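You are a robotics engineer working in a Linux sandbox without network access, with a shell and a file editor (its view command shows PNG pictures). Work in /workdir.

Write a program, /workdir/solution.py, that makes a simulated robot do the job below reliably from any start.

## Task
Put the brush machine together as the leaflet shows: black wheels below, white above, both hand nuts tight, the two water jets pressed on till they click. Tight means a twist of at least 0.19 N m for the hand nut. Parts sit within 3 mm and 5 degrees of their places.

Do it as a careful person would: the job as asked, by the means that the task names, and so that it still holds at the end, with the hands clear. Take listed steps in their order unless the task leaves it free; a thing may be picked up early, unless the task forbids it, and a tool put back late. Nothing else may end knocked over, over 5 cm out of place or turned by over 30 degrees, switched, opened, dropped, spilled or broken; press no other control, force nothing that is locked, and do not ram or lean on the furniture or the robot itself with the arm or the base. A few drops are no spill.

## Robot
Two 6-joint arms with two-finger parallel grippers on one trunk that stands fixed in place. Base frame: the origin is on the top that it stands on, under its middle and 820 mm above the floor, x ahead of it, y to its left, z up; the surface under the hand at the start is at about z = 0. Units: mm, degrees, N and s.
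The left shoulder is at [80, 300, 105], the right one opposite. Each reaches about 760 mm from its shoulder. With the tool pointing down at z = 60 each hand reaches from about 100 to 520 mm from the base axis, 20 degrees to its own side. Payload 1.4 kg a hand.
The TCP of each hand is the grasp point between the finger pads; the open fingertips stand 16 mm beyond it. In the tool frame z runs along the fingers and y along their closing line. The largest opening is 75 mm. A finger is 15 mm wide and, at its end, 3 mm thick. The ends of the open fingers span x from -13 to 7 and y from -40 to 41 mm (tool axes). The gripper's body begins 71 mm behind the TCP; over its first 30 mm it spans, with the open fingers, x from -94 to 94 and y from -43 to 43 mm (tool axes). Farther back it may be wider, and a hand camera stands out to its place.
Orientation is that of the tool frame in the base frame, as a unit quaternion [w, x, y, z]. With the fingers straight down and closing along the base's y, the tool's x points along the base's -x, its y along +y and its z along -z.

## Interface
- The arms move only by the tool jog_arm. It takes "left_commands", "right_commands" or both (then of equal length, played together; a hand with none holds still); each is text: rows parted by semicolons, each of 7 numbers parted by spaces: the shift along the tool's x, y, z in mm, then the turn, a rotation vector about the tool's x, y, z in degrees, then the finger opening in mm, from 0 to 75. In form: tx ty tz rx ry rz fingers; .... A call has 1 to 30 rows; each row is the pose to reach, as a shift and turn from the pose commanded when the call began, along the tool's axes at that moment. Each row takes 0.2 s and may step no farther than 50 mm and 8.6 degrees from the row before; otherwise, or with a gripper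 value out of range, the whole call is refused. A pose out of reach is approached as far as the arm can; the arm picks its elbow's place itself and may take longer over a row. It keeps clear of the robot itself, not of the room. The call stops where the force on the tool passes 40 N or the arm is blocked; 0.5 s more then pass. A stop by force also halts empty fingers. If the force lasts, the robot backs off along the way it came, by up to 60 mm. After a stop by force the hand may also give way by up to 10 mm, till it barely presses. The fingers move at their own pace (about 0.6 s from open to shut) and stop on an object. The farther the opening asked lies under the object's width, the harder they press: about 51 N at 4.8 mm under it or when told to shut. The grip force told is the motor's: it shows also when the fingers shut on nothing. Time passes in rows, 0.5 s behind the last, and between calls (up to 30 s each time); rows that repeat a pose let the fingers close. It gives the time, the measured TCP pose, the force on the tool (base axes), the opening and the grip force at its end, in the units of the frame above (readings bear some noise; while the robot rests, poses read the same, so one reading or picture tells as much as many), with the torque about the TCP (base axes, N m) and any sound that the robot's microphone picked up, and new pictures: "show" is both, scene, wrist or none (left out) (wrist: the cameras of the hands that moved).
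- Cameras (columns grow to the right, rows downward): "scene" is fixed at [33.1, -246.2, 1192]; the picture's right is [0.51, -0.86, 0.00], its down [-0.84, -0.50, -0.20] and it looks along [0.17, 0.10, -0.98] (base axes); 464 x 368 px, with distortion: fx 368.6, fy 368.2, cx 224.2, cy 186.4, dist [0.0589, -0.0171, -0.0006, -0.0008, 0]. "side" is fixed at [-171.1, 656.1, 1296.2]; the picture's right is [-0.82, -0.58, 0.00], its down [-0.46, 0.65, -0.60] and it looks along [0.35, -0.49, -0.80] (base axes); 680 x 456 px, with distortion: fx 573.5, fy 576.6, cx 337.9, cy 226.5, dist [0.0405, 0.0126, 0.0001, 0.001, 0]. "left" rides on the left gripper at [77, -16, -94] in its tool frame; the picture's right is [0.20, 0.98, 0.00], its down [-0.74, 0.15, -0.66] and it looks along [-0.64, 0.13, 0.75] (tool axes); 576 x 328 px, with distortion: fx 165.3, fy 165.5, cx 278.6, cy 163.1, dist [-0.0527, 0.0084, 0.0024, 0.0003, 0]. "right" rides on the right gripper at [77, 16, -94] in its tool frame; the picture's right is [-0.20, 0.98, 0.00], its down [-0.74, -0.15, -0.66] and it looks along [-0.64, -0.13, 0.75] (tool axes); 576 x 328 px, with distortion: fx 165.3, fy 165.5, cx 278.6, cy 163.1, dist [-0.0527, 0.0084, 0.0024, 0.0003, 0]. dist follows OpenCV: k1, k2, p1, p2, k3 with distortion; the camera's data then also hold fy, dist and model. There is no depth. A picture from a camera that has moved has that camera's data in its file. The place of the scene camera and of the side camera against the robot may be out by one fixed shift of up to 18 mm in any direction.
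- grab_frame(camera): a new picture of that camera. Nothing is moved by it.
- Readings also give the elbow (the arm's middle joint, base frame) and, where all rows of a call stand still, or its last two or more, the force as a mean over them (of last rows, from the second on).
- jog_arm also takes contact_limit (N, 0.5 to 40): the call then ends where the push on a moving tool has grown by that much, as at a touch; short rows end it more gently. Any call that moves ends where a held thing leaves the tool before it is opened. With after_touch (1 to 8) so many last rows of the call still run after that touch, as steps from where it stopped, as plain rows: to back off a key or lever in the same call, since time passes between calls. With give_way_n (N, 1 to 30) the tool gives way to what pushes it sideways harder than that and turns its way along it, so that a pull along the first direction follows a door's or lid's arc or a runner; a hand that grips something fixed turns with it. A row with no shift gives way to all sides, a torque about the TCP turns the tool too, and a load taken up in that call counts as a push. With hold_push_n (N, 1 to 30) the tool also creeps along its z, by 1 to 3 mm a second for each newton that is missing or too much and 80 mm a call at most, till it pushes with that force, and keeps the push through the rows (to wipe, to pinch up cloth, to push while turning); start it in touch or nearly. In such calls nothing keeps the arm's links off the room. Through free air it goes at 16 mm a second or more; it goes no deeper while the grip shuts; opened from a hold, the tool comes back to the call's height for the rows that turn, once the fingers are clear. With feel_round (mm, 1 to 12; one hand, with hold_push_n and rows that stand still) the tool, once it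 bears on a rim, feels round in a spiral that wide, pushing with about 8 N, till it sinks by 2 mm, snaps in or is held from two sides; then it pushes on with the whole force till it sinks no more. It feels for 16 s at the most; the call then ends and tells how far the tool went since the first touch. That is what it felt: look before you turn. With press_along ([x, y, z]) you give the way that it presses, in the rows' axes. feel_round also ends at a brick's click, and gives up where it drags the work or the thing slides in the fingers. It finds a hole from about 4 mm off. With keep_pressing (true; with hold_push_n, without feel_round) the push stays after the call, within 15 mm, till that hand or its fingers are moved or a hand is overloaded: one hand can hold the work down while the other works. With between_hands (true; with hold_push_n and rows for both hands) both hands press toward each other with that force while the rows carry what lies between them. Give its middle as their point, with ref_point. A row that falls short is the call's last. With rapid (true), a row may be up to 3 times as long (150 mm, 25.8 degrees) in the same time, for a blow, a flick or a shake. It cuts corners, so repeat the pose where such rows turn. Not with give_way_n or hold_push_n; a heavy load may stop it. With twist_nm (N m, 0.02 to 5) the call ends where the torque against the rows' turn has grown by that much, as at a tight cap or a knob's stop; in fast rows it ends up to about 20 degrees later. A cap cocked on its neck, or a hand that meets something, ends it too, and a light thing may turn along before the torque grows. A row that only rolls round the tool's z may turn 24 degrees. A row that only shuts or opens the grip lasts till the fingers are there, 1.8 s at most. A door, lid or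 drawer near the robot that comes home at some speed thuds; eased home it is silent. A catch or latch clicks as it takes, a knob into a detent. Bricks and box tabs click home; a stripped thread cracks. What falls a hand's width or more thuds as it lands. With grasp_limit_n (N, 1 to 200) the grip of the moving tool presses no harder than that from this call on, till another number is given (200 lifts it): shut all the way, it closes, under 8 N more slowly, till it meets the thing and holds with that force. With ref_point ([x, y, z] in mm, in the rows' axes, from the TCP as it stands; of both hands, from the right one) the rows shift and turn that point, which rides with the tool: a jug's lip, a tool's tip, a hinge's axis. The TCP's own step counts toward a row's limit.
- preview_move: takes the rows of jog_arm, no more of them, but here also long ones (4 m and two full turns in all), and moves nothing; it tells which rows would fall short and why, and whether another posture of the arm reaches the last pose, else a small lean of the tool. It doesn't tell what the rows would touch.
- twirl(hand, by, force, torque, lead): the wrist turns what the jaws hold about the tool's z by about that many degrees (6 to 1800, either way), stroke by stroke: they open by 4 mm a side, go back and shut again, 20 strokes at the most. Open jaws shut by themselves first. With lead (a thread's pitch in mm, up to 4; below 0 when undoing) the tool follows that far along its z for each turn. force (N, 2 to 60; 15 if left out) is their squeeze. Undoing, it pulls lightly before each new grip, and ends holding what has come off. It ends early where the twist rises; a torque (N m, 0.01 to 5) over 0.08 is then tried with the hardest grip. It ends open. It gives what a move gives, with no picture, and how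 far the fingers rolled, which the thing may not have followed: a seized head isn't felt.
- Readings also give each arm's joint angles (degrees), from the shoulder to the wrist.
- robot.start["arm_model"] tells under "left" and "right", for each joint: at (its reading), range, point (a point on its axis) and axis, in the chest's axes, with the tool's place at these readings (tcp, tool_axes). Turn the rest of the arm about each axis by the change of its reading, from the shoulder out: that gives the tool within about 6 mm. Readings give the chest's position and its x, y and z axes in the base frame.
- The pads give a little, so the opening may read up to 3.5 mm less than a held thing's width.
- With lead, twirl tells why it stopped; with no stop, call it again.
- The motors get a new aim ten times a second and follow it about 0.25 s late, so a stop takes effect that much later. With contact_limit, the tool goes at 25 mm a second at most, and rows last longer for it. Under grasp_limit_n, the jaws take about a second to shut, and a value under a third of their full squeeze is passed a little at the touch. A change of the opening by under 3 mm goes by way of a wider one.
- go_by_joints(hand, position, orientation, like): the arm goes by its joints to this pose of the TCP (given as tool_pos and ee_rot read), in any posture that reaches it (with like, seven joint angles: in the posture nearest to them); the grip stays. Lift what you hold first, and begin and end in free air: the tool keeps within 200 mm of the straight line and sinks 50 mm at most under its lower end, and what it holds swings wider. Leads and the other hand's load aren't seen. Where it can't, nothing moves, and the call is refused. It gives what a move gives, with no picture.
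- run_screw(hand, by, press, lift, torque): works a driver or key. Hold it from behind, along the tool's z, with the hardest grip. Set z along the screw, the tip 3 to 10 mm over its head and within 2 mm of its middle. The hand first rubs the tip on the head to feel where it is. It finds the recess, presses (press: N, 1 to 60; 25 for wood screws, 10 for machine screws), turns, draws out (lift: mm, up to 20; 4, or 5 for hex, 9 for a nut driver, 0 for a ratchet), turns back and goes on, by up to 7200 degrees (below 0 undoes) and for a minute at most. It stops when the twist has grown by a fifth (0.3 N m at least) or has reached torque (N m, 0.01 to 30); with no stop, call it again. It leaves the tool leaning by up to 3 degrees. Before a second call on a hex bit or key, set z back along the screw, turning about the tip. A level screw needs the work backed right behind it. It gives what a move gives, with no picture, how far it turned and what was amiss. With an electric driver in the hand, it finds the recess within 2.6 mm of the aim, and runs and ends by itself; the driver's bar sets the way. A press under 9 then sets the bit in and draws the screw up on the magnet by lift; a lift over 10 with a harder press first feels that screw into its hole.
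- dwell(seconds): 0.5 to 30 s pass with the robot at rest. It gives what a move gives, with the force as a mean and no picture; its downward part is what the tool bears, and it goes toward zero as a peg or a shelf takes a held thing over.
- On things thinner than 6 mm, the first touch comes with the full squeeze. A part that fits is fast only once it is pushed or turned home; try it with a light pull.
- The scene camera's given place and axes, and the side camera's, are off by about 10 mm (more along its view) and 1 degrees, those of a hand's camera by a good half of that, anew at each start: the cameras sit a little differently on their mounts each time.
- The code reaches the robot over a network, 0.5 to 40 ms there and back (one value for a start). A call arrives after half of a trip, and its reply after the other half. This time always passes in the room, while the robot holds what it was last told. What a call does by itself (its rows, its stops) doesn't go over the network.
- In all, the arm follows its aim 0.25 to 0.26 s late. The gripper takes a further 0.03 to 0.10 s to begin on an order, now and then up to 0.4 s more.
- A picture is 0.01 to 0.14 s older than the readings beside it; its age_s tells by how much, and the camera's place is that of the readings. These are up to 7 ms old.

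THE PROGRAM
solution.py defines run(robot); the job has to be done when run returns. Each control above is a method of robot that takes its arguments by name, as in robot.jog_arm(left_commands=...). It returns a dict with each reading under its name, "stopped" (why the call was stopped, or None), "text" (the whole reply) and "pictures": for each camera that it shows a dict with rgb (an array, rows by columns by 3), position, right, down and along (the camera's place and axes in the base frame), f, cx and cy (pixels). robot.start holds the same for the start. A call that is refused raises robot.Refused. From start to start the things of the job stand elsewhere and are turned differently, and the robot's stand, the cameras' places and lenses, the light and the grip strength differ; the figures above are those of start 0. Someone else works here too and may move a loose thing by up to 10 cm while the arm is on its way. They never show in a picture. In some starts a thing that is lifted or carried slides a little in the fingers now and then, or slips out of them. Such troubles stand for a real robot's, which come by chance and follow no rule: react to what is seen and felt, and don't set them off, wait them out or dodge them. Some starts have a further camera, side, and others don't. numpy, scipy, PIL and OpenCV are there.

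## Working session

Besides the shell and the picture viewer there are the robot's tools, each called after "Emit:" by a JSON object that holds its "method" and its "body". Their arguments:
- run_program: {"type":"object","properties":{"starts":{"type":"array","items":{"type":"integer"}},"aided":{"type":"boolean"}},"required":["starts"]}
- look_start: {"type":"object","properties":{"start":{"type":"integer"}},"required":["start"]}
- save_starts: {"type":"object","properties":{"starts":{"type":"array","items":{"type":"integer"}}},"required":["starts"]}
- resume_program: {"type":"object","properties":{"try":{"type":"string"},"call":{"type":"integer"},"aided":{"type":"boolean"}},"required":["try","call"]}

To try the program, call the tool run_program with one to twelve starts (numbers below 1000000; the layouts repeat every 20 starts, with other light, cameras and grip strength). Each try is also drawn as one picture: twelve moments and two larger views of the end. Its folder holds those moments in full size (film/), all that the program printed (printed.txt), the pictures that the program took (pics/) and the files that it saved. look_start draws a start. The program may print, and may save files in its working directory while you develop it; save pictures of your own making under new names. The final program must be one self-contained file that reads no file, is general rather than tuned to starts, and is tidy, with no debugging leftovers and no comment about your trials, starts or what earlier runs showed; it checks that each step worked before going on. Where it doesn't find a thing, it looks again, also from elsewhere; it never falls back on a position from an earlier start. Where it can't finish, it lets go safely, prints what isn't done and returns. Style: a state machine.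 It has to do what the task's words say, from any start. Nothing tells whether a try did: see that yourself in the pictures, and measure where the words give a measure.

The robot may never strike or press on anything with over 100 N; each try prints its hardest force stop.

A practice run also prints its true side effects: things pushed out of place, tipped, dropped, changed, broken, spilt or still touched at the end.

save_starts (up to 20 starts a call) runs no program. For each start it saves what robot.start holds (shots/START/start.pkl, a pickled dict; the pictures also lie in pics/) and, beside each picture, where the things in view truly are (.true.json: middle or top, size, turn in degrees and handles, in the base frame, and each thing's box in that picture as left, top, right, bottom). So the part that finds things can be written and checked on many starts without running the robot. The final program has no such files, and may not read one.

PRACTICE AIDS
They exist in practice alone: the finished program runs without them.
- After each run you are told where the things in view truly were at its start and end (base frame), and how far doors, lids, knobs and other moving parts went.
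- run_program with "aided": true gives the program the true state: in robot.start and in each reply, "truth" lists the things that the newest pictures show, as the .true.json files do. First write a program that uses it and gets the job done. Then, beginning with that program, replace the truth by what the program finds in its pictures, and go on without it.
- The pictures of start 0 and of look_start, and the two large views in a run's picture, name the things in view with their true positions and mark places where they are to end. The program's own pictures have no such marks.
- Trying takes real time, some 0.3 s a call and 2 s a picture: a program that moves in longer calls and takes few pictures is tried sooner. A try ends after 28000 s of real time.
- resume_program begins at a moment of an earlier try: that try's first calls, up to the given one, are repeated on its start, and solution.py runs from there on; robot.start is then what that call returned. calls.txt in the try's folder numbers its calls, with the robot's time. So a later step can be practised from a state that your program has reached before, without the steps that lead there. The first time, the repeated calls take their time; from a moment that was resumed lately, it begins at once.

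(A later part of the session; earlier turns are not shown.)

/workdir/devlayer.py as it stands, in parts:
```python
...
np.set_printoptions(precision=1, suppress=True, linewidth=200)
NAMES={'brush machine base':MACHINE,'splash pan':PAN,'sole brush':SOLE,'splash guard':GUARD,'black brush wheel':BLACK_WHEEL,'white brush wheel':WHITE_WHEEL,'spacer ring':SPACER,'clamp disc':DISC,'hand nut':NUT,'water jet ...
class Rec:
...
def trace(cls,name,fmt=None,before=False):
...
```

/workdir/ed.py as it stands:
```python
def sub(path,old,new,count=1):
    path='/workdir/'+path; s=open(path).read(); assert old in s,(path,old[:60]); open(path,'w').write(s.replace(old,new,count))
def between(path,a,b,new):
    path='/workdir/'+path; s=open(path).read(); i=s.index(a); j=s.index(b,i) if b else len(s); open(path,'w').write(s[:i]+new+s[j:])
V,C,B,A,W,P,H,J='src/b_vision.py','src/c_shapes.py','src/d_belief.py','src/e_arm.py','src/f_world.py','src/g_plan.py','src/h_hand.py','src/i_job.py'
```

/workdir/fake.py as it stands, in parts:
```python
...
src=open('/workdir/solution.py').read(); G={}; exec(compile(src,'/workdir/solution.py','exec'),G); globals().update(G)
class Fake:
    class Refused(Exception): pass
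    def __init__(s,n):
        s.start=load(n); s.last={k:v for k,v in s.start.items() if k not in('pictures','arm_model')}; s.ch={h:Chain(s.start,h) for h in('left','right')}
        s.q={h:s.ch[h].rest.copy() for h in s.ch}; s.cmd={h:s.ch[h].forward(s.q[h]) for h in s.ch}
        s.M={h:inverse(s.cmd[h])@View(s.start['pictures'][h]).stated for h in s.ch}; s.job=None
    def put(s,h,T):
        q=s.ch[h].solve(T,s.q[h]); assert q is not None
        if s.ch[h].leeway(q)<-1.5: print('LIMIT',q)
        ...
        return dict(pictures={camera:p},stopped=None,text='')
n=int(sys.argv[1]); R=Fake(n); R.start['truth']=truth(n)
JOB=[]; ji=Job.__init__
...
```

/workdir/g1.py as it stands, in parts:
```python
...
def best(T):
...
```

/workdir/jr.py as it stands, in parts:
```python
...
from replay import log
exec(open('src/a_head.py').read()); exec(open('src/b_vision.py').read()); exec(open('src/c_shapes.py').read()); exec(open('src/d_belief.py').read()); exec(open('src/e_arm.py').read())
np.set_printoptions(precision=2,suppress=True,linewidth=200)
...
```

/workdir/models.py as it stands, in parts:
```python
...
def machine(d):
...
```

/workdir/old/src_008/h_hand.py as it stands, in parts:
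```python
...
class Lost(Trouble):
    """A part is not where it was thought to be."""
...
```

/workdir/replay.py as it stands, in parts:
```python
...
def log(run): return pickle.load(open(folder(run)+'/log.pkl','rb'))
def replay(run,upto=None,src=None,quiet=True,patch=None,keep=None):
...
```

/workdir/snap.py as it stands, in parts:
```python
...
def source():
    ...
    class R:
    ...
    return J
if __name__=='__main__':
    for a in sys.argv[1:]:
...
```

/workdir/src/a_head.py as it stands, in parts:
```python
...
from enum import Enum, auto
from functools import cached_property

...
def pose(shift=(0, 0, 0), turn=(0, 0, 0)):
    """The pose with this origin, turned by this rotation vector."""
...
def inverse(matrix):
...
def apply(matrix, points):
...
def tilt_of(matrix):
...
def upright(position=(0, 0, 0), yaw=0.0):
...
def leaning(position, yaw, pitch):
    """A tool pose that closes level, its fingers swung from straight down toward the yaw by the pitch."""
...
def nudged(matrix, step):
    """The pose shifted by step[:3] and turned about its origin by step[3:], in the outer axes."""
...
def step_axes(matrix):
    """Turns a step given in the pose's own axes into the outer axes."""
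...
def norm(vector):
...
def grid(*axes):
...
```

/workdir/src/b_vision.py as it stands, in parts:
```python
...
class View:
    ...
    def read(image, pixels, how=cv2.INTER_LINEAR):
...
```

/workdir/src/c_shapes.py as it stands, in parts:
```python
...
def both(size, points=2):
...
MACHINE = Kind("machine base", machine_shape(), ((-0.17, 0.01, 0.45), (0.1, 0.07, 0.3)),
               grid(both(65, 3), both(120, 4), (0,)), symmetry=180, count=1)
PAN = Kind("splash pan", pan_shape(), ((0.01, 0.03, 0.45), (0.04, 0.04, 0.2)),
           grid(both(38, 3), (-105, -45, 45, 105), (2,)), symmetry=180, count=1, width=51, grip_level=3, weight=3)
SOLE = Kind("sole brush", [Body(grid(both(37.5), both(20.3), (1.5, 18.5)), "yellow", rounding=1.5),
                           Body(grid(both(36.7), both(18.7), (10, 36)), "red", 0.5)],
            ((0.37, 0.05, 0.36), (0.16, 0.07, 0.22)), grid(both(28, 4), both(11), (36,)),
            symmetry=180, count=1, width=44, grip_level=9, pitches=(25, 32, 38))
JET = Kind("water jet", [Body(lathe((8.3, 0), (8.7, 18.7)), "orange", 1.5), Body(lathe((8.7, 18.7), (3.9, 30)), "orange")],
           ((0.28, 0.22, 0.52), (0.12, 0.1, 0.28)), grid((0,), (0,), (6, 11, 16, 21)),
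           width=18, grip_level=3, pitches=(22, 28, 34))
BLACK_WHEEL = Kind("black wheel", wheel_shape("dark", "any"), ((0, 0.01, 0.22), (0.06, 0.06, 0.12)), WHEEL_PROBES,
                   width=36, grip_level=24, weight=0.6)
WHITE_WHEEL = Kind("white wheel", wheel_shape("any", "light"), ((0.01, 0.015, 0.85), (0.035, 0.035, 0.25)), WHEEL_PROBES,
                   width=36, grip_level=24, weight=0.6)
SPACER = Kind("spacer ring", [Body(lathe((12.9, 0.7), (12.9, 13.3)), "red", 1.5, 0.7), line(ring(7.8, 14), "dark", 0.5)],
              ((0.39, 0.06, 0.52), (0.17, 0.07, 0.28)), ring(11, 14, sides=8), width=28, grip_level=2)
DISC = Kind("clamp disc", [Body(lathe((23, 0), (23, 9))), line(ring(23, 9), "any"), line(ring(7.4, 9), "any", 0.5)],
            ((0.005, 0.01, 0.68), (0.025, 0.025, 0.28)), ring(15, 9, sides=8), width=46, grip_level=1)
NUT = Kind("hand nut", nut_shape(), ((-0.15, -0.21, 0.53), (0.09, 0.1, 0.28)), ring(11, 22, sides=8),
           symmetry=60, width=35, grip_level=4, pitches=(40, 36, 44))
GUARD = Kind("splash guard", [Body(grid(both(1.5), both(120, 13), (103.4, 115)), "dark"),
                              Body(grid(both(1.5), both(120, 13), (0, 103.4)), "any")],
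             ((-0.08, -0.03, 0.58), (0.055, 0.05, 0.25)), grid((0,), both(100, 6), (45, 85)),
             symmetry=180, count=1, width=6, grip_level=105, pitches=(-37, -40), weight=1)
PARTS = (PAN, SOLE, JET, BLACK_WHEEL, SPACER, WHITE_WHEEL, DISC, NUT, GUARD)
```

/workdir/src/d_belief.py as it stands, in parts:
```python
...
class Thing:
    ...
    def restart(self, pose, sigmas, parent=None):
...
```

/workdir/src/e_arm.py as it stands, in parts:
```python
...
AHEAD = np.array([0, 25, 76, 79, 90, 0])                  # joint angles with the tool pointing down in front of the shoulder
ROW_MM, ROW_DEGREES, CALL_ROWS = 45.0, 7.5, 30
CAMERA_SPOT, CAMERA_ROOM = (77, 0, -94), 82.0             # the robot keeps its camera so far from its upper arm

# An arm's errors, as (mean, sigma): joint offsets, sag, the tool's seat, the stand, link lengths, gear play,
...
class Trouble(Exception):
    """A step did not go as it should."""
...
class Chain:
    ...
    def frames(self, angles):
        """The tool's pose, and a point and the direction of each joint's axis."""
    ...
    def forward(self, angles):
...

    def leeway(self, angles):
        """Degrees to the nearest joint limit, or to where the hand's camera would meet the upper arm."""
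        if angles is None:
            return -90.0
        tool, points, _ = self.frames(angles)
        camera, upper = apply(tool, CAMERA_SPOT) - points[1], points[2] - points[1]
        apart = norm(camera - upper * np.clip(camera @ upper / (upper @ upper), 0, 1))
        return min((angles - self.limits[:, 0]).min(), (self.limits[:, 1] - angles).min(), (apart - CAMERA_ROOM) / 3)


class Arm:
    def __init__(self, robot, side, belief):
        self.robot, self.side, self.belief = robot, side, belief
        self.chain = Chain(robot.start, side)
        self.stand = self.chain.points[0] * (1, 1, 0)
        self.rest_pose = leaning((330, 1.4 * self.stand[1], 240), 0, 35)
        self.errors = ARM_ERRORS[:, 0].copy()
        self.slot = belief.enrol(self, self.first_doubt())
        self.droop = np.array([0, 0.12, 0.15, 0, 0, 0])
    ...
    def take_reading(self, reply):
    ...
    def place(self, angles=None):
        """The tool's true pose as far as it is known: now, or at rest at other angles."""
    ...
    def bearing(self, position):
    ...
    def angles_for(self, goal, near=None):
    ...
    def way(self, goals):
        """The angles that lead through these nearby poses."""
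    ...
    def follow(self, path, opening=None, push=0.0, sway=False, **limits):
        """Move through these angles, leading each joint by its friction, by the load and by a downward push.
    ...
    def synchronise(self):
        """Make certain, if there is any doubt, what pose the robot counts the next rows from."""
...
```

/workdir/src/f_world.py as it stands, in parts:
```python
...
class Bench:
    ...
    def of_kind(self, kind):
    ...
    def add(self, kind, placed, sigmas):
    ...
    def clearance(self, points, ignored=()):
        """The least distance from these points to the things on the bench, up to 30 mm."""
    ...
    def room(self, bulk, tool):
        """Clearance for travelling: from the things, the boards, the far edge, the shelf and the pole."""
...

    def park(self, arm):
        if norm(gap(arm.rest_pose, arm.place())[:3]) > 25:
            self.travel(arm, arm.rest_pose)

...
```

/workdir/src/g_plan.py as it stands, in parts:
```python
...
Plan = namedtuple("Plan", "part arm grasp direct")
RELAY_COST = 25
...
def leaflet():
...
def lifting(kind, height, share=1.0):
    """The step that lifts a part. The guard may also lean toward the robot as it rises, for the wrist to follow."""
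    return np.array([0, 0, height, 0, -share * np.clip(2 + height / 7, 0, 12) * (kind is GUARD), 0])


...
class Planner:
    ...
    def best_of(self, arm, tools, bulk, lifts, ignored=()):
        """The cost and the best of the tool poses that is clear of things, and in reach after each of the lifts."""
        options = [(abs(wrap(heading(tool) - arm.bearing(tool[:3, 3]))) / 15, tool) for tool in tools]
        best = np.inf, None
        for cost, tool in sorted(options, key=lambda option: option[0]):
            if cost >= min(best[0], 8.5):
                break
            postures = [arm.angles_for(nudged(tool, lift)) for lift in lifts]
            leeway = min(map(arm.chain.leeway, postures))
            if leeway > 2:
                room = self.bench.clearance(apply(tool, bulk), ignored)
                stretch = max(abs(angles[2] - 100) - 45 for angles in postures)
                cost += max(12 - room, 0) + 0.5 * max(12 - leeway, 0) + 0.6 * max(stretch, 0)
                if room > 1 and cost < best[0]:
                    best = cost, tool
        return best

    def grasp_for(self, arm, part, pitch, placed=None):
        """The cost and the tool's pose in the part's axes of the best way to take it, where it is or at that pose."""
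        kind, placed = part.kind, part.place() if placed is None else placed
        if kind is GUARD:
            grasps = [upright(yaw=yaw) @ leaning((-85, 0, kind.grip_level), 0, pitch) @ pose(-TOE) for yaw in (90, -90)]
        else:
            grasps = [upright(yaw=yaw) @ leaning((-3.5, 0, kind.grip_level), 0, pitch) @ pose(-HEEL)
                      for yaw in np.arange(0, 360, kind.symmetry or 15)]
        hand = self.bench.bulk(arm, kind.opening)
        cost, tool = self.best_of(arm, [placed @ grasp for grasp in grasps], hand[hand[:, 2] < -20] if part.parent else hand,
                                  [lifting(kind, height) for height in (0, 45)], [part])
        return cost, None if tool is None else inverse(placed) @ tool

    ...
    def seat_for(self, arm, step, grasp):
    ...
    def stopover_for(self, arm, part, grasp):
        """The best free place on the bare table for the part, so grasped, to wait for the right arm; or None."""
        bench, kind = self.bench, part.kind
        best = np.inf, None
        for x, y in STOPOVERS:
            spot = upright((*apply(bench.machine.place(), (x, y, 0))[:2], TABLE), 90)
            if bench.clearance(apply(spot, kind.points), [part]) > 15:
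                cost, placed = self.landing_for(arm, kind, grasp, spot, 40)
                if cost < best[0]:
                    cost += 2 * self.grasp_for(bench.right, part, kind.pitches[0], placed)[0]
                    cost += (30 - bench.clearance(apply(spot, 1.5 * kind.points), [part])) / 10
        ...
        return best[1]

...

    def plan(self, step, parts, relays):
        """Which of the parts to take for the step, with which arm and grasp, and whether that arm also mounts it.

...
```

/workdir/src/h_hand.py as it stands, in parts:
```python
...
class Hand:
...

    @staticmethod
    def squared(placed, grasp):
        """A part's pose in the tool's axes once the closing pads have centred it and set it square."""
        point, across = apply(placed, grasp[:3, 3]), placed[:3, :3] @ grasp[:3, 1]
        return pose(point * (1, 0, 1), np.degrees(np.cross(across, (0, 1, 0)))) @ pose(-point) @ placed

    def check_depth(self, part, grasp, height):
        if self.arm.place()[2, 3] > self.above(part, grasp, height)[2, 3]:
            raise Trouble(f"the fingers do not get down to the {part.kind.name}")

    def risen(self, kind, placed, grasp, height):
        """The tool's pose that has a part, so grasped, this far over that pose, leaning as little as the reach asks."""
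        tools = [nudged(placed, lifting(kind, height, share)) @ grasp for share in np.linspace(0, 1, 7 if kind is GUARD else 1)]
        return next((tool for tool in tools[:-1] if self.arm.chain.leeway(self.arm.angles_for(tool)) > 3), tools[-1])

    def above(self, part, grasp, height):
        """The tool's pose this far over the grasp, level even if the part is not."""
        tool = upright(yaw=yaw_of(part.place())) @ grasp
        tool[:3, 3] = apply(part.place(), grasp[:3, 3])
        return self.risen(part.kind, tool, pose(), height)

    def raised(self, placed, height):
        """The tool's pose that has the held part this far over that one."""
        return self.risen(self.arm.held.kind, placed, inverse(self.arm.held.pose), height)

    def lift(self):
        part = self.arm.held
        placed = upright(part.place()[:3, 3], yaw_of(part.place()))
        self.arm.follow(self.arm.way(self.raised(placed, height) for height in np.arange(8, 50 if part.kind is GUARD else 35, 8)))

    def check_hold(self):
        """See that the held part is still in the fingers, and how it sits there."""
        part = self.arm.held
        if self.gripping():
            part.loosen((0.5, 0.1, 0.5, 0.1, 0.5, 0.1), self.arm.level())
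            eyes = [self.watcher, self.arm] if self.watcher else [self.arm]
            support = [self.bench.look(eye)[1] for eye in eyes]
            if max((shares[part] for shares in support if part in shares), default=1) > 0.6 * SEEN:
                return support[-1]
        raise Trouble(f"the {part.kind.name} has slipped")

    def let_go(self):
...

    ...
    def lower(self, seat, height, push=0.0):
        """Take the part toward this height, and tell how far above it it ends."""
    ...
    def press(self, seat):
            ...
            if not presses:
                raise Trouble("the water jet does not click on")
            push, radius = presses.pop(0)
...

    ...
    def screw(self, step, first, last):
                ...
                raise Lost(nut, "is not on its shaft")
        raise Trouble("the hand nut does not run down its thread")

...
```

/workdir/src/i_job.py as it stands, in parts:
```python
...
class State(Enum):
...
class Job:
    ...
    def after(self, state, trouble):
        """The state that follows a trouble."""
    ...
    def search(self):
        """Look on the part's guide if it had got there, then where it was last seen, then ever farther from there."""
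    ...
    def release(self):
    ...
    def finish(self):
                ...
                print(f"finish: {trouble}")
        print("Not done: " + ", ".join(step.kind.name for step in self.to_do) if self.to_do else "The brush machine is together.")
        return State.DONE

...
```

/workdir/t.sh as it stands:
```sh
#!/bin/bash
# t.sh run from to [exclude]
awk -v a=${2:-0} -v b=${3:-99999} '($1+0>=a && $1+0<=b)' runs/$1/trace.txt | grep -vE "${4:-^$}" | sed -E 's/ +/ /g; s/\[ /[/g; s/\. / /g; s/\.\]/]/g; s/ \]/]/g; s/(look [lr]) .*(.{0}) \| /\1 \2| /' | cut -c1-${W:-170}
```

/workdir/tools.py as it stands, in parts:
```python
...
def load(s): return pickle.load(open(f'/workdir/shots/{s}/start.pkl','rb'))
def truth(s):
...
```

```bash
cd /workdir && python3 - <<'E'
from ed import *
# --- self-collision: camera and palm against the upper arm and shoulder
sub(A,'''CAMERA_SPOT, CAMERA_ROOM = (77, 0, -94), 82.0             # the robot keeps its camera so far from its upper arm
''','''
# The hand's camera and the corners of its body, in tool axes, and how far each keeps from the upper arm.
HAND_CORNERS = np.vstack([(77, 0, -94), grid((-90, 5), both(45), (-100, -65))])
HAND_ROOM = np.array([82] + [62] * 8)
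''')
between(A,'    def leeway(self, angles):','class Arm:','''    def leeway(self, angles):
        """Degrees to the nearest joint limit, or to where the hand would meet the upper arm."""
        if angles is None:
            return -90.0
        tool, points, _ = self.frames(angles)
        corners, upper = apply(tool, HAND_CORNERS) - points[1], points[2] - points[1]
        apart = np.linalg.norm(corners - np.outer(np.clip(corners @ upper / (upper @ upper), 0, 1), upper), axis=1)
        return min(*(angles - self.limits[:, 0]), *(self.limits[:, 1] - angles), *(apart - HAND_ROOM) / 3,
                   angles[2] - STRAIGHTEST_ELBOW)


''')
sub(A,'''ROW_MM, ROW_DEGREES, CALL_ROWS = 45.0, 7.5, 30
''','''STRAIGHTEST_ELBOW = 36.0                                  # a straighter arm is hard to place
ROW_MM, ROW_DEGREES, CALL_ROWS = 45.0, 7.5, 30
''')
sub(C,"pitches=(-37, -40), weight=1)","pitches=(-36,), weight=1)")
sub(P,"np.clip(2 + height / 7, 0, 12)","np.clip(5 + height / 7, 0, 13)")
# --- travel
between(W,'    @staticmethod\n    def raised(','    def park(','''    @staticmethod
    def raised(arm, angles, height, inward):
        """Angles for the tool above where these have it and drawn in, leaning and moved as much as its reach asks."""
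        tool = arm.place(angles)
        outward = upright(yaw=arm.bearing(tool[:3, 3]))
        for lean, more in sorted(grid(range(0, 41, 8), (0, 30, 60, 100, -35, -70)), key=lambda way: way[0] + abs(way[1]) / 2):
            step = step_axes(outward) @ (-inward - more, 0, max(height - tool[2, 3], 0), 0, -lean, 0)
            via = arm.angles_for(nudged(tool, step), angles)
            if arm.chain.leeway(via) > 2:
                return via
        return None

    def routes(self, arm, end):
        """Lists of postures by which the arm may get to the end: the low and straight ones first, then by its rest pose."""
        start, levels = arm.angles, [arm.place(angles)[2, 3] for angles in (arm.angles, end)]
        raised = lru_cache(None)(lambda which, height, inward: self.raised(arm, (start, end)[which], height, inward))
        ways = grid(np.arange(min(levels), 430, 25), (0, 70, 140), (0, 50, 100))
        for middle in ([], [arm.angles_for(arm.rest_pose)]):
            for height, inward, rise in sorted(ways[ways[:, 2] <= ways[:, 1]], key=lambda way: way @ (1, 2, 1)):
                first, last = ([raised(which, min(level + rise, height), 0)] * bool(rise) + [raised(which, height, inward)]
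                               for which, level in enumerate(levels))
                yield [start, *first, *middle, *last[::-1], end]

    def travel(self, arm, goal, opening=None):
        """Take the hand through free air to the goal, rising over what is in the way."""
        arm.synchronise()
        end = arm.angles_for(goal)
        if arm.chain.leeway(end) < 0:
            raise Trouble(f"the {arm.side} arm cannot reach")
        bulk = self.bulk(arm, max(arm.width, opening or 0))
        ends = [(tool[:3, 3], self.room(bulk, tool)) for tool in (arm.place(), goal)]
        for postures in self.routes(arm, end):
            if any(angles is None for angles in postures):
                continue
            path = [angles for first, last in itertools.pairwise(postures)
                    for angles in np.linspace(first, last, int(np.abs(last - first).max() / 4) + 2)[1:]]
            if min(map(arm.chain.leeway, path)) < min(0, arm.chain.leeway(arm.angles)):
                continue
            if all(self.room(bulk, tool) > min(20, *(room - 3 + norm(tool[:3, 3] - spot) / 6 for spot, room in ends))
                   for tool in map(arm.place, path)):
                arm.follow(path, opening)
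                return
        raise Trouble(f"no free way for the {arm.side} arm")

''')
sub('src/a_head.py','from functools import cached_property','from functools import cached_property, lru_cache')
# --- planner
sub(P,'''                cost += max(12 - room, 0) + 0.5 * max(12 - leeway, 0) + 0.6 * max(stretch, 0)
                if room > 1 and cost < best[0]:''','''                cost += max(12 - room, 0) + 20 * max(2 - room, 0) + 0.5 * max(12 - leeway, 0) + 0.6 * max(stretch, 0)
                if room > -3 and cost < best[0]:''')
sub(P,'''    def grasp_for(self, arm, part, pitch, placed=None):
        """The cost and the tool's pose in the part's axes of the best way to take it, where it is or at that pose."""''','''    def grasp_for(self, arm, part, pitch, along=0.0, placed=None):
        """The cost and the tool's pose in the part's axes of the best way to take it, where it is or at that pose."""''')
sub(P,"leaning((-3.5, 0, kind.grip_level), 0, pitch)","leaning((along - 3.5, 0, kind.grip_level), 0, pitch)")
sub(P,"self.grasp_for(bench.right, part, kind.pitches[0], placed)[0]","self.grasp_for(bench.right, part, kind.pitches[0], placed=placed)[0]")
between(P,'    def plan(self, step, parts, relays):',None,'''    def direct_plans(self, step, parts):
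        """Costs and plans in which one arm takes a part and mounts it."""
        left, right = self.bench.left, self.bench.right
        arms = [right] if step.kind in (NUT, GUARD) else [right, left]
        for part, arm, (rank, pitch) in itertools.product(parts, arms, enumerate(step.kind.pitches)):
            cost, grasp = self.grasp_for(arm, part, pitch)
            if grasp is not None:
                cost += rank + 5 * (arm is left) + (0 if part.parent else self.seat_for(arm, step, grasp)[0])
                yield cost, Plan(part, arm, grasp, True)

    def relay_plan(self, parts):
        """The cost and the best plan in which an arm takes a part, at any pitch, and stands it at a stopover."""
        options, alongs = [], (0, -16, 16) if parts[0].kind.symmetry == 180 else (0,)
        for part, arm, pitch, along in itertools.product(parts, (self.bench.left, self.bench.right), range(2, 47, 4), alongs):
            cost, grasp = self.grasp_for(arm, part, pitch, along)
            if grasp is not None and not part.parent:
                options.append((cost + abs(pitch - 15) / 6 + abs(along) / 4, Plan(part, arm, grasp, False)))
        return next(((cost, plan) for cost, plan in sorted(options, key=lambda option: option[0])
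                     if self.stopover_for(plan.arm, plan.part, plan.grasp) is not None), (np.inf, None))

    def plan(self, step, parts, relays):
        """Which of the parts to take for the step, and how. A stopover is made less readily the more there have been."""
        cost, plan = min(self.direct_plans(step, parts), key=lambda option: option[0], default=(np.inf, None))
        extra = RELAY_COST * (1 + 2 * relays)
        if cost > extra and step.kind is not GUARD:
            relay_cost, relay = self.relay_plan(parts)
            if relay_cost + extra < cost:
                return relay
        if cost == np.inf:
            raise Lost(parts[0], "cannot be taken from where it seems to be")
        return plan


''')
E
tail -c 200 src/h_hand.py | cat -A | tail -4; tail -c 100 src/f_world.py | cat -A | tail -4
cat > mc.py <<'E'
"""mc.py seed trials [kinds]: one step with a displaced part, on the kinematic stand-in."""
import sys, time, pickle, glob, io, contextlib, numpy as np
from tools import load, truth
from snap import source
G=source(); globals().update({k:v for k,v in G.items() if not k.startswith('__')})
np.set_printoptions(precision=0,suppress=True,linewidth=200)
NAMES={'brush machine base':MACHINE,'splash pan':PAN,'sole brush':SOLE,'splash guard':GUARD,'black brush wheel':BLACK_WHEEL,'white brush wheel':WHITE_WHEEL,'spacer ring':SPACER,'clamp disc':DISC,'hand nut':NUT,'water jet':JET}
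JOB=[]
src=open('fake.py').read(); exec(src[src.index('class Fake'):src.index('n=int(sys.argv[1])')])
Bench.look=lambda b,arm,lead=None,view=None:(None,{t:1 for t in b.things})
Hand.screw=lambda h,*a:(h.let_go(),h.bench.things[-1])
pk=Hand.grip; ROOM=[]
def pick(h,part,g):
    R.width=part.kind.width-1; ROOM.append(h.bench.clearance(apply(part.place()@g,h.bench.bulk(h.arm,part.kind.opening)),[part])); return pk(h,part,g)
Hand.grip=pick
def screw(j): j.fastened=True; return Job.release(j)
Job.screw=screw
ERR=[pickle.load(open(f,'rb'))['arms'] for f in sorted(glob.glob('tmp/snap_*.pkl'))]
def trial(seed,kinds):
    global R
    rng=np.random.default_rng(seed); n=int(rng.choice([0,1,2,3,4,5,7,8,9,10,11,12,13,14,15,17,18,19])); R=Fake(n); JOB.clear(); J=Job(R); JOB.append(J); b=J.bench
    E=ERR[rng.integers(len(ERR))]
    for a in (b.left,b.right):
        a.errors=E[a.side]['errors'].copy(); q=a.angles_for(a.rest_pose); R.q[a.side]=q; R.put(a.side,a.chain.forward(q)); R.cmd[a.side]=a.chain.forward(q); a.take_reading(R.last); a.aim=a.angles; a.commanded=a.chain.forward(a.aim)
    T=truth(n); pan=[x for x in T if x['name']=='splash pan'][0]; frame=upright((*pan['centre'][:2],0),pan['yaw']+90)
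    for x in sorted(T,key=lambda x:NAMES[x['name']] is not MACHINE):
        k=NAMES[x['name']]; t=b.add(k,upright((*x['centre'][:2],82 if k is MACHINE else 12),x['yaw']+90),[.3]*6)
        if k is MACHINE: b.machine=t
    steps=leaflet(); i=int(rng.choice([i for i,s in enumerate(steps) if s.kind is not GUARD and (not kinds or s.kind.name.split()[0] in kinds)]))
    for s in steps[:i]:
        c=[t for t in b.of_kind(s.kind) if not t.parent]; t=c[rng.integers(len(c))]; t.restart(upright(s.seat),[.3]*6,b.machine); J.mounted[s]=t
    s=steps[i]; c=[t for t in b.of_kind(s.kind) if not t.parent]; t=c[rng.integers(len(c))]
    J.to_do=[s]+([steps[i+1]] if len(c)==2 else []); J.located=True
    home=t.pose
    for _ in range(500):
        an=rng.uniform(0,2*np.pi); d=rng.uniform(30,100); p=nudged(home,(d*np.cos(an),d*np.sin(an),0,0,0,rng.uniform(-15,15)*(2 if s.kind.symmetry!=180 else .5)))
        P=apply(p,s.kind.points); Q=apply(inverse(frame),P)
        on=(P[:,0].min()>200 and P[:,0].max()<545 and P[:,1].min()>-620) if home[1,3]<0 else (Q[:,0].min()>-250 and Q[:,0].max()<85 and Q[:,1].min()>-190 and Q[:,1].max()<150)
        if on and b.clearance(P,[t])>4: t.pose=p; break
    start=t.pose[:3,3].copy(); gapto=b.clearance(apply(t.pose,s.kind.points),[t]); ROOM.clear()
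    Job.inspect=lambda j:State.FINISH
    out=io.StringIO(); t0=time.process_time(); state=State.CHOOSE; plans=[]
    with contextlib.redirect_stdout(out):
        while state is not State.DONE:
            try:
                if state is State.SEARCH: print('GAVE UP'); break
                if state is State.PICK: plans.append('%s%s%.0f'%(J.plan.arm.side[0],'' if J.plan.direct else '*',180-tilt_of(J.plan.grasp)))
                state=getattr(J,state.name.lower())()
            except Trouble as x: state=J.after(state,x)
    txt=out.getvalue().replace('The brush machine is together.\n','').strip().replace('\n',' / ')
    bad=bool(txt) or min(ROOM,default=0)<1.5
    print('BAD' if bad else 'ok ',seed,n,s.kind.name,start,'gap %.0f'%gapto,' '.join(plans),'room %.1f'%min(ROOM,default=99),'%.0fs'%(time.process_time()-t0),txt[:200],flush=True)
if __name__=='__main__':
    for seed in range(int(sys.argv[1]),int(sys.argv[1])+int(sys.argv[2])): trial(seed,sys.argv[3:])
E
export OMP_NUM_THREADS=1 OPENBLAS_NUM_THREADS=1; (timeout 400 python3 mc.py 1000 200 > tmp/mc_b.txt 2>&1 &); timeout 400 python3 mc.py 0 200 > tmp/mc_a.txt 2>&1; cat tmp/mc_a.txt tmp/mc_b.txt | grep -c ^ok;  cat tmp/mc_a.txt tmp/mc_b.txt | grep -v ^ok | cut -c1-250
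```

```text
            self.swing(nut, grasp, start, end, 2, push=1)$
            if self.twist() > TIGHT:$
                return True$
        return False$
        if tool is not None:$
            self.travel(arm, tool)$
        return self.look(arm, lead)$
116
BAD 2 17 sole brush [ 459. -334.   12.] gap 8 r*14 r25 room -0.7 6s 
BAD 34 1 sole brush [ 468. -333.   12.] gap 7 r*2 room 1.0 79s set_down: no free way for the right arm / set_down: no free way for the right arm / set_down: no free way for the right arm / set_down: no free way for the right arm / set_down: no free w
BAD 1004 14 sole brush [ 452. -344.   12.] gap 17 r*22 r25 room 0.5 4s 
BAD 1012 14 sole brush [ 493. -311.   12.] gap 8 r*14 r*14 r*14 room -0.5 65s pick: no free way for the right arm / pick: no free way for the right arm / set_down: no free way for the right arm / set_down: no free way for the right arm / set_down: no
BAD 1018 18 sole brush [ 500. -309.   12.] gap 15 r*10 r25 room -0.7 6s 
```

```bash
cd /workdir && python3 - <<'E'
from ed import *
between(W,'''        for postures in self.routes(arm, end):''','    def park(','''        for margin, widening in ((20, 1 / 6), (6, 1 / 40)):
            for path in self.routes(arm, end):
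                if all(self.room(bulk, tool) > min(margin, *(room - 3 + widening * norm(tool[:3, 3] - spot) for spot, room in ends))
                       for tool in map(arm.place, path)):
                    arm.follow(path, opening)
                    return
        raise Trouble(f"no free way for the {arm.side} arm")

''')
between(W,'    def routes(self, arm, end):','    def travel(','''    def routes(self, arm, end):
        """Paths of angles by which the arm can get to the end: low and straight ones first, then by its rest pose."""
        start, levels = arm.angles, [arm.place(angles)[2, 3] for angles in (arm.angles, end)]
        raised = lru_cache(None)(lambda which, height, inward: self.raised(arm, (start, end)[which], height, inward))
        ways = grid(np.arange(min(levels), 430, 25), (0, 70, 140), (0, 50, 100))
        ways = sorted(ways[ways[:, 2] <= ways[:, 1]], key=lambda way: way @ (1, 2, 1))
        for middle, (height, inward, rise) in itertools.product(([], [arm.angles_for(arm.rest_pose)]), ways):
            out, back = ([raised(which, min(level + rise, height), 0)] * bool(rise) + [raised(which, height, inward)]
                         for which, level in enumerate(levels))
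            postures = [start, *out, *middle, *back[::-1], end]
            if all(angles is not None for angles in postures):
                path = [angles for first, last in itertools.pairwise(postures)
                        for angles in np.linspace(first, last, int(np.abs(last - first).max() / 4) + 2)[1:]]
                if all(arm.chain.leeway(angles) >= min(0, arm.chain.leeway(start)) for angles in path):
                    yield path

''')
sub(W,'''"""Take the hand through free air to the goal, rising over what is in the way."""''','''"""Take the hand through free air to the goal: well clear of things or, failing that, just clear of them."""''')
E
export OMP_NUM_THREADS=1 OPENBLAS_NUM_THREADS=1; (timeout 500 python3 mc.py 2000 200 > tmp/mc_b.txt 2>&1 &); timeout 500 python3 mc.py 0 70 sole > tmp/mc_a.txt 2>&1; sleep 1; cat tmp/mc_a.txt | grep -c ^ok;  cat tmp/mc_a.txt | grep -v ^ok | cut -c1-250
```

```text
44
BAD 0 17 sole brush [ 394. -336.   12.] gap 6  room 99.0 2s choose: the sole brush cannot be taken from where it seems to be / GAVE UP
BAD 3 15 sole brush [ 488. -320.   12.] gap 6 r*14 r25 room -0.7 5s 
BAD 4 14 sole brush [ 466. -343.   12.] gap 11 r*10 r25 room 1.2 5s 
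BAD 8 13 sole brush [ 398. -334.   12.] gap 6  room 99.0 2s choose: the sole brush cannot be taken from where it seems to be / GAVE UP
BAD 10 14 sole brush [ 467. -357.   12.] gap 10 r38 room 1.4 3s 
BAD 16 10 sole brush [ 401. -383.   12.] gap 7 r38 room 1.4 2s 
BAD 18 18 sole brush [ 446. -340.   12.] gap 6 r*6 r25 room 1.4 13s 
BAD 20 18 sole brush [ 395. -343.   12.] gap 5  room 99.0 2s choose: the sole brush cannot be taken from where it seems to be / GAVE UP
BAD 24 7 sole brush [ 494. -320.   12.] gap 8 r*10 r25 room -0.6 12s 
BAD 25 10 sole brush [ 469. -361.   12.] gap 9 r25 room 1.1 4s 
BAD 26 17 sole brush [ 397. -339.   12.] gap 8  room 99.0 2s choose: the sole brush cannot be taken from where it seems to be / GAVE UP
BAD 29 18 sole brush [ 446. -339.   12.] gap 8 r*14 r25 room 0.2 11s 
BAD 30 1 sole brush [ 505. -306.   12.] gap 17 r*14 r25 room -0.4 8s 
BAD 33 17 sole brush [ 407. -335.   12.] gap 5  room 99.0 2s choose: the sole brush cannot be taken from where it seems to be / GAVE UP
BAD 35 1 sole brush [ 449. -344.   12.] gap 16 r*10 r25 room 1.1 7s 
BAD 37 2 sole brush [ 463. -344.   12.] gap 13 r*6 r25 room 0.6 5s 
BAD 39 19 sole brush [ 490. -300.   12.] gap 10 r*14 r25 room 0.9 18s 
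BAD 40 11 sole brush [ 453. -337.   12.] gap 10 r*2 r25 room 0.9 5s 
BAD 42 1 sole brush [ 448. -332.   12.] gap 5 r*2 r25 room 0.0 14s 
BAD 45 18 sole brush [ 456. -352.   12.] gap 18 r*22 r25 room 1.4 4s 
BAD 46 10 sole brush [ 467. -338.   12.] gap 10 r*18 r25 room 1.0 5s 
BAD 47 1 sole brush [ 504. -307.   12.] gap 17 r*14 r25 room 0.1 8s 
BAD 50 15 sole brush [ 451. -334.   12.] gap 7 r*14 r25 room -0.0 6s 
BAD 53 14 sole brush [ 454. -342.   12.] gap 15 r*6 r25 room 0.4 7s 
BAD 57 1 sole brush [ 392. -336.   12.] gap 6  room 99.0 2s choose: the sole brush cannot be taken from where it seems to be / GAVE UP
BAD 69 0 sole brush [ 396. -349.   12.] gap 4 r25 room -1.1 2s 
```

```bash
cd /workdir && sleep 120; cat tmp/mc_b.txt | grep -c ^ok;  cat tmp/mc_b.txt | grep -v ^ok | cut -c1-250; W=200 ./t.sh 011_start40 160 235 '!! None|look' | cut -c1-175
```

```text
67
BAD 2033 18 sole brush [ 404. -339.   12.] gap 6  room 99.0 2s choose: the sole brush cannot be taken from where it seems to be / GAVE UP
BAD 2049 1 sole brush [ 401. -340.   12.] gap 10  room 99.0 2s choose: the sole brush cannot be taken from where it seems to be / GAVE UP
BAD 2059 8 sole brush [ 474. -340.   12.] gap 4 r*14 r25 room 0.6 7s 
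160 340 > lower
161 342 lower to 5.0 h 6.6 off [0.5 0.6 6.6 0.5 -0.2 -0.1] F[1.8 0.1 2.1] w16.4 T[278 -135 112] y-111.0 t0
162 343 lower to 3.0 h 4.4 off [0.7 0.3 4.4 0.4 -0.4 -0.1] F[-0.1 -0.5 2.5] w16.4 T[278 -135 110] y-111.0 t1
163 343 > press
164 344 lower to 3.4 (7,) h -0.2 off [-0.5 0.3 -0.2 -0.2 0.6 0] F[0.3 0.5 1.8] w16.4 T[278 -135 106] y-111.0 t0
165 345 lower to -1.2 (11,) h -0.7 off [-0.3 -0.3 -0.7 0.4 -0.2 -0.2] F[0.3 1 12.4] w16.4 T[278 -135 106] y-111.0 t1
166 346 lower to 4.0 h 5.0 off [0.2 0.7 5 0.5 -0.2 -0] F[-1.6 -2.4 -3] w16.4 T[278 -135 111] y-111.0 t0
168 353 lower to -1.0 h 0.6 off [1.3 0.4 0.6 0.2 -0.3 -0] F[0.9 1.3 1.4] w16.6 T[278 -134 106] y-111.0 t1
168 353 stir to -1.5 (1.5, 9) h 0.6 off [1.3 0.4 0.6 0.2 -0.3 -0] F[0.9 1.3 1.4] w16.6 T[278 -134 106] y-111.0 t1
169 354 lower to 4.0 h 2.7 off [0.7 -0 2.7 0.2 -0.1 -0.1] F[-1.4 -0.6 -3.9] w16.6 T[278 -135 108] y-111.0 t0
171 361 lower to -2.5 h 0.4 off [0.9 1.1 0.4 0.4 -0.5 -0.1] F[2.4 2.5 3.4] w16.8 T[278 -134 106] y-111.0 t1
171 361 stir to -1.5 (2.5, 13) h 0.4 off [0.9 1.1 0.4 0.4 -0.5 -0.1] F[2.4 2.5 3.4] w16.8 T[278 -134 106] y-111.0 t1
172 362 lower to 4.0 h 3.9 off [0 0.6 3.9 0.2 -0.1 -0] F[-3 -2 -2.9] w16.8 T[278 -135 110] y-111.0 t1
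174 370 lower to -5.0 h 0.3 off [1.2 0.8 0.3 0.6 -0.6 -0] F[2.5 1.3 2.7] w16.8 T[278 -135 106] y-111.0 t2
174 370 stir to -1.5 (1.5, 17) h 0.3 off [1.2 0.8 0.3 0.6 -0.6 -0] F[2.5 1.3 2.7] w16.8 T[278 -135 106] y-111.0 t2
175 371 lower to 4.0 h 3.9 off [0.3 0.1 3.9 0.3 -0.1 -0.1] F[-2.8 -2.7 -2.9] w16.8 T[278 -135 110] y-111.0 t1
177 378 lower to -1.1 h 0.5 off [0.5 1.2 0.5 0.2 -0.3 0.1] F[0.6 0.1 1.4] w17.2 T[278 -135 106] y-111.0 t2
177 378 stir to -1.5 (4, 11) h 0.5 off [0.5 1.2 0.5 0.2 -0.3 0.1] F[0.6 0.1 1.4] w17.2 T[278 -135 106] y-111.0 t2
177 378 TROUBLE press: the water jet does not click on
177 378 > recover
179 380 lower to 12.5 (0,) h 11.1 off [-0.5 -1.4 11.1 -0.2 0.4 -0.1] F[-0.3 -1.2 -4.1] w17.2 T[276 -136 117] y-111.0 t1
180 382 lower to 23.1 (0,) h 21.9 off [-0.6 -1 21.9 -0.1 0.3 -0] F[-1.1 -0.8 -3.8] w17.2 T[277 -136 128] y-111.0 t1
181 383 lower to 27.5 (0,) h 26.9 off [0.6 -0.9 26.9 0 0.1 -0.1] F[-1.3 -0.8 -4] w17.2 T[277 -135 132] y-111.0 t1
181 383 > bring
185 393 settle [-1 -0.9 -0.7 0 -0 -0.1] droop [0.4 1.9 -1.1 -1.2 -0.4 -1.2]
187 397 settle [-0.6 -0.4 -0.1 -0.1 0 0] droop [0.6 1.3 -0.8 -0.8 0 -1.1]
188 397 > lower
189 399 lower to 5.6 h 6.7 off [0.4 0.9 6.7 0.2 -0.3 -0] F[-0.2 -0.8 3] w17.2 T[278 -135 112] y-111.0 t2
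190 400 lower to 3.0 h 3.3 off [1.1 0.1 3.3 0 -0.2 -0.1] F[-0.8 0.3 2.5] w17.2 T[278 -135 109] y-111.0 t1
191 400 > press
192 401 lower to 2.1 (7,) h -0.2 off [-0.8 0.8 -0.2 -0 0.1 0.1] F[2.4 2.4 4.7] w17.2 T[277 -135 106] y-111.0 t1
193 402 lower to -1.2 (11,) h -1.1 off [-1 0.7 -1.1 0.3 -0.3 0.1] F[0.4 1.4 12.6] w17.2 T[277 -135 105] y-111.0 t2
194 404 lower to 4.0 h 4.5 off [0.4 0.5 4.5 0.1 -0.2 -0] F[-3.7 -0.3 -3] w17.2 T[277 -135 110] y-111.0 t1
196 410 lower to -1.2 h 0.2 off [0.7 0.3 0.2 0.4 -0.2 -0.2] F[-3 -1.9 -0.8] w17.2 T[278 -135 105] y-111.0 t2
196 410 stir to -1.5 (1.5, 9) h 0.2 off [0.7 0.3 0.2 0.4 -0.2 -0.2] F[-3 -1.9 -0.8] w17.2 T[278 -135 105] y-111.0 t2
197 412 lower to 4.0 h 2.7 off [0.1 0.9 2.7 0.4 -0.1 -0.1] F[-1.7 -1.4 -4.2] w17.2 T[278 -135 108] y-111.0 t2
199 419 lower to -2.6 h -0.3 off [0.7 0.1 -0.3 0.3 -0.2 -0.1] F[0.4 3.4 3.3] w17.2 T[278 -135 105] y-111.0 t2
199 419 stir to -1.5 (2.5, 13) h -0.3 off [0.7 0.1 -0.3 0.3 -0.2 -0.1] F[0.4 3.4 3.3] w17.2 T[278 -135 105] y-111.0 t2
200 420 lower to 4.0 h 4.2 off [0 0.7 4.2 0.3 -0.1 0] F[-1.9 -3.1 -4.2] w17.2 T[277 -135 110] y-111.0 t2
202 427 lower to -5.2 h -0.1 off [-0.3 1.4 -0.1 0.6 -0.5 0.1] F[2.2 1.1 3.9] w17.2 T[277 -135 105] y-111.0 t2
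202 427 stir to -1.5 (1.5, 17) h -0.1 off [-0.3 1.4 -0.1 0.6 -0.5 0.1] F[2.2 1.1 3.9] w17.2 T[277 -135 105] y-111.0 t2
203 428 lower to 4.0 h 4.5 off [0.2 0.4 4.5 0.5 -0.2 -0] F[-2.7 -1.5 -2.8] w17.2 T[277 -135 110] y-111.0 t2
205 435 lower to -1.2 h -0.2 off [0.3 0.4 -0.2 0.1 -0.2 -0] F[1.5 -0.6 2] w17.2 T[278 -135 105] y-112.0 t2
205 435 stir to -1.5 (4, 11) h -0.2 off [0.3 0.4 -0.2 0.1 -0.2 -0] F[1.5 -0.6 2] w17.2 T[278 -135 105] y-112.0 t2
205 435 TROUBLE press: the water jet does not click on
205 435 > recover
207 438 lower to 11.9 (0,) h 9.5 off [0.5 -0.1 9.5 0.1 0 -0] F[-0.8 0.4 -3.9] w17.2 T[277 -135 115] y-112.0 t2
208 439 lower to 21.5 (0,) h 19.1 off [-0.8 -0.1 19.1 -0.1 0.2 0.1] F[0.2 -2.7 -3.5] w17.2 T[277 -136 125] y-111.0 t2
209 441 lower to 27.5 (0,) h 26.0 off [-0.1 -0.1 26 0 0.1 0.1] F[-2.3 -0.3 -4.3] w17.2 T[277 -135 131] y-111.0 t2
209 441 > set_down
212 450 settle [0.9 -0.9 0.4 0.1 -0.3 -0.2] droop [0.4 -0.1 0.9 -2.3 1.2 -0.8]
214 452 fingers 34.0 F[-0.5 -1.2 5.4] w33.9
216 456 > choose
216 456 plan watjet right direct True at [221.8 54.7 0] head 70 pitch 22 q [66 20 105 32 90 -1]
216 456 > pick
218 464 settle [-1.5 -1.8 1.1 -0.2 0.2 0] droop [0.6 -1.7 1.6 1 0.8 -0.6]
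225 476 settle [0.3 -0.3 0.6 0.1 -0 -0.2] droop [0.2 -3 2 -0.1 0.7 -0.1]
226 478 fingers 0 F[0.9 -0.4 0.6] w16.6
228 479 > bring
232 492 settle [-0.1 -0.3 -1.1 -0.1 0.2 0.1] droop [-0.3 -1.2 1.7 -0.5 0.1 -1.1]
234 496 settle [0.4 0.1 -0.4 -0 0 -0.1] droop [-0.5 -0.6 1.5 -0.8 0.2 -0.9]
235 496 > lower
```

```bash
cd /workdir && cat > jets.py <<'E'
import glob,re,sys
for f in sorted(glob.glob('runs/%s*/trace.txt'%sys.argv[1])):
    L=open(f).read().split('\n'); i=0; plan=''
    while i<len(L):
        if ' plan wat' in L[i]: plan=L[i].split()[4][0]+re.search(r'pitch (\d+)',L[i]).group(1)
        if L[i].endswith('> press'):
            out=[]; prev=[l for l in L[i-4:i] if ' lower ' in l][-1:]
            j=i+1
            while ' > ' not in L[j]:
                l=re.sub(r' +',' ',L[j]).replace('[ ','[')
                if 'snap' in l: out.append('SNAP')
                m=re.search(r'(lower|stir) to \S+ (\(.*?\)) h (\S+) off \[(\S+) (\S+) .*F\[\S+ \S+ (\S+?) ?\] w(\S+) T\[\S+ \S+ (\S+?) ?\].* t(\S+)',l)
                if m: out.append('%s h%s F%s z%s t%s'%(m.group(2).replace(' ',''),m.group(3),m.group(6),m.group(8).strip('.'),m.group(9)))
                j+=1
            print(f[9:-10],plan,' | '.join(out)[:200]); i=j
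        i+=1
E
python3 jets.py 011; python3 - <<'E'
import sys; sys.path.insert(0,'/workdir')
from replay import log
L=log('011_start40')['log']
for n in range(236,245):
    nm,k,e=L[n-1]; print(n,nm,e.get('heard'),e.get('right_ft_force'),[ (t['centre'],t['tilt']) for t in e.get('truth') or [] if 'jet' in t['name']])
print([t for t in L[-2][2].get('truth') or L[240][2]['truth'] if 'jet' in t['name']][:1])
E
```

```text
start40 r34 (7,) h-0.2 F1.8 z106 t0 | (11,) h-0.7 F12.4 z106 t1 | (1.5,9) h0.6 F1.4 z106 t1 | (2.5,13) h0.4 F3.4 z106 t1 | (1.5,17) h0.3 F2.7 z106 t2 | (4,11) h0.5 F1.4 z106 t2
start40 r34 (7,) h-0.2 F4.7 z106 t1 | (11,) h-1.1 F12.6 z105 t2 | (1.5,9) h0.2 F-0.8 z105 t2 | (2.5,13) h-0.3 F3.3 z105 t2 | (1.5,17) h-0.1 F3.9 z105 t2 | (4,11) h-0.2 F2. z105 t2
start40 r22 (7,) h0.1 F3.7 z106 t0 | SNAP | (11,) h-1.5 F11.6 z105 t0
start40 l34 SNAP | (7,) h-1.5 F5.7 z105 t0
start42 r34 SNAP | (7,) h-0.2 F4.5 z105 t1
start42 l34 SNAP | (7,) h-1.0 F7.2 z105 t0
start43 r34 (7,) h1.5 F2.8 z107 t0 | SNAP | (11,) h-0.8 F10.1 z105 t0
start43 r34 (7,) h1.1 F0.9 z106 t2 | SNAP | (11,) h-0.3 F10.8 z105 t1
start44 r34 SNAP | (7,) h-1.1 F-0.2 z105 t1
start44 l34 SNAP | (7,) h-1.0 F8.7 z105 t0
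start48 r34 SNAP | (7,) h-1.3 F5.2 z105 t0
start48 l34 SNAP | (7,) h-1.8 F8.7 z105 t0
start49 r34 SNAP | (7,) h0.5 F5.8 z106 t0
start49 r34 SNAP | (7,) h-1.1 F4.6 z105 t0
start50 r34 (7,) h-0.5 F4.7 z106 t0 | SNAP | (11,) h-1.9 F11.5 z105 t1
start50 l34 
start54 r28 (7,) h-0.8 F4.9 z106 t0 | (11,) h-2.1 F14. z105 t1 | (1.5,9) h-1.2 F2.2 z105 t1 | SNAP | (2.5,13) h-1.4 F2.6 z105 t1
start54 r34 (7,) h0.6 F3.7 z107 t0 | SNAP | (11,) h-1.9 F12. z105 t0
start61 l28 SNAP | (7,) h-2.0 F8.1 z105 t0
start61 l34 (7,) h2.2 F0.5 z110 t1 | SNAP | (11,) h-2.6 F10.5 z105 t0
start62 r34 SNAP | (7,) h0.3 F7.8 z105 t1
start62 l34 (7,) h-0.5 F1.3 z106 t0 | SNAP | (11,) h-2.1 F12.5 z105 t0
236 jog_arm None [2.9, 2.3, 2.1] [([282.0, 270.0, 27.0], 0), ([278.0, -134.0, 111.0], 0)]
237 grab_frame None None [([282.0, 270.0, 27.0], 0), ([278.0, -134.0, 111.0], 0)]
238 jog_arm None [2.0, 2.4, 3.7] [([282.0, 270.0, 27.0], 0), ([278.0, -135.0, 106.0], 0)]
239 jog_arm snap [1.4, 1.7, 11.6] [([282.0, 270.0, 27.0], 0), ([278.0, -135.0, 105.0], 0)]
240 jog_arm None [1.4, 0.2, -2.4] [([282.0, 270.0, 27.0], 0), ([278.0, -134.0, 105.0], 0)]
241 jog_arm None [0.6, 0.5, 0.6] [([282.0, 270.0, 27.0], 0), ([278.0, -134.0, 105.0], 0)]
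242 jog_arm None [-3.4, -3.8, -2.6] [([282.0, 270.0, 27.0], 0), ([278.0, -134.0, 105.0], 0)]
243 jog_arm None [1.8, 2.9, 3.3] [([282.0, 270.0, 27.0], 0), ([278.0, -134.0, 105.0], 0)]
244 grab_frame None None [([282.0, 270.0, 27.0], 0), ([278.0, -134.0, 105.0], 0)]
[{'name': 'water jet', 'centre': [278.0, -198.0, 105.0], 'size': [18.0, 18.0, 30.0], 'yaw': -98.0, 'tilt': 0, 'foot_top_z': [90.0, 120.0]}]
```

```bash
cd /workdir && export OMP_NUM_THREADS=1 OPENBLAS_NUM_THREADS=1; cat > jp.py <<'E'
import sys
from replay import *
np.set_printoptions(precision=1,suppress=True,linewidth=200)
def patch(G):
    old=G['Hand'].press
    def press(h,seat):
        p=h.arm.held.pose; inv=G['inverse'](p); M=G['inverse'](h.bench.machine.place())@h.arm.place()
        print(run,len(G['REC'].log),h.arm.side,'seat',seat[:2,3],'heel in jet',G['apply'](inv,G['HEEL']),'pitch %.0f head %.0f'%(180-G['tilt_of'](M),G['heading'](M)),'q',h.arm.angles.round(),file=sys.stderr,flush=True)
        return old(h,seat)
    G['Hand'].press=press
for a in sys.argv[1:]:
    run,n=a.split(':'); replay(run,int(n),keep=[],patch=patch)
E
(timeout 500 python3 jp.py 011_start54:200 011_start50:210 011_start49:190 > tmp/j2.txt 2>&1 &); timeout 500 python3 jp.py 011_start40:240 011_start42:190  2>&1; sleep 45; cat tmp/j2.txt;  grep -n -B6 -A3 "> press" runs/011_start50/trace.txt | tail -11 | sed -E 's/ +/ /g' | cut -c1-170; python3 replay.py 011_start40 156,158,159,237 "raw=1,scale=3,crop=(190,120,400,290),cols=2"
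```

```text
011_start40 163 right seat [-76.  32.] heel in jet [-3.2 -5.4 -0.1] pitch 34 head 40 q [ 37. -22. 129.  39.  90.   1.]
011_start40 191 right seat [-76.  32.] heel in jet [-3.4 -5.7  0.1] pitch 34 head 40 q [ 37. -22. 129.  39.  90.   1.]
011_start40 237 right seat [-76.  32.] heel in jet [-2.3 -4.1  3.7] pitch 22 head 40 q [ 38. -11. 116.  51.  90.   1.]
011_start42 158 right seat [-76.  32.] heel in jet [-0.8 -2.8  5.5] pitch 34 head 35 q [ 32. -17. 125.  44.  88.   1.]
011_start54 164 right seat [-76.  32.] heel in jet [-2.4 -3.5  1.9] pitch 28 head 40 q [ 35. -15. 122.  46.  87.  -3.]
011_start50 192 right seat [-76.  32.] heel in jet [-1.3 -3.6  5.7] pitch 34 head 35 q [ 35. -20. 127.  41.  88.  -2.]
011_start49 180 right seat [-76.  32.] heel in jet [-1.7 -6.   1.9] pitch 33 head 35 q [ 41. -24. 129.  39.  95.   5.]
--
207-228 512 lower to 7.0 h 11.0 off [ 1.1 1. 11. -0.4 -0.3 0.1] F[-2.7 7. -4.1] w16.8 T[ 277. -197. 117.] y157.0 t0
208-229 512 look l macbas:0.74 watjet:0.73 watjet:0.90 solbru:0.64 hannut:1.00 splgua:0.90 splpan:0.27 | watjet[-2.6 -2.1 -0.7] macbas[-2.8 -0.4 -0. ] y-0.4
209-231 519 !! None {'heard': 'snap'}
210-231 519 lower to 2.3 h -1.0 off [ 1.6 -1.2 -1. -0.1 -0.1 0.2] F[ 3.5 -8.2 1.2] w16.8 T[ 278. -198. 105.] y157.0 t0
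211-231 519 stir to 10.2 (2, 4) h -1.0 off [ 1.6 -1.2 -1. -0.1 -0.1 0.2] F[ 3.5 -8.2 1.2] w16.8 T[ 278. -198. 105.] y157.0 t0
212-232 519 look l macbas:0.85 watjet:0.64 watjet:0.93 solbru:0.55 hannut:0.90 splgua:0.94 splpan:0.41 | watjet[-2.1 -2.5 -0.4] macbas[-2.8 -1.4 -0. ] y-0.4
213:232 519 > press
214-233 520 lower to -0.5 h -1.2 off [ 2.4 -1. -1.2 -0.1 -0.1 0.3] F[ 4.5 -9.8 3.3] w16.8 T[ 278. -198. 105.] y157.0 t0
215-233 520 > release
216-234 521 fingers 34.0 F[ 3.5 -9.3 3.9] w33.8Traceback (most recent call last):
  File "/workdir/replay.py", line 60, in <module>
    if opt.pop('raw',0): raw(sys.argv[1],ns,**opt)
                         ~~~^^^^^^^^^^^^^^^^^^^^^^
  File "/workdir/replay.py", line 55, in raw
    p=list(L[n-1][2]['pictures'].values())[0]; im=cv2.imdecode(np.frombuffer(p['rgb'],np.uint8),1)
      ~~~~~~~~~~~~~~~~~~~~~~~~~~~~~~~~~~~~^^^
IndexError: list index out of range
```

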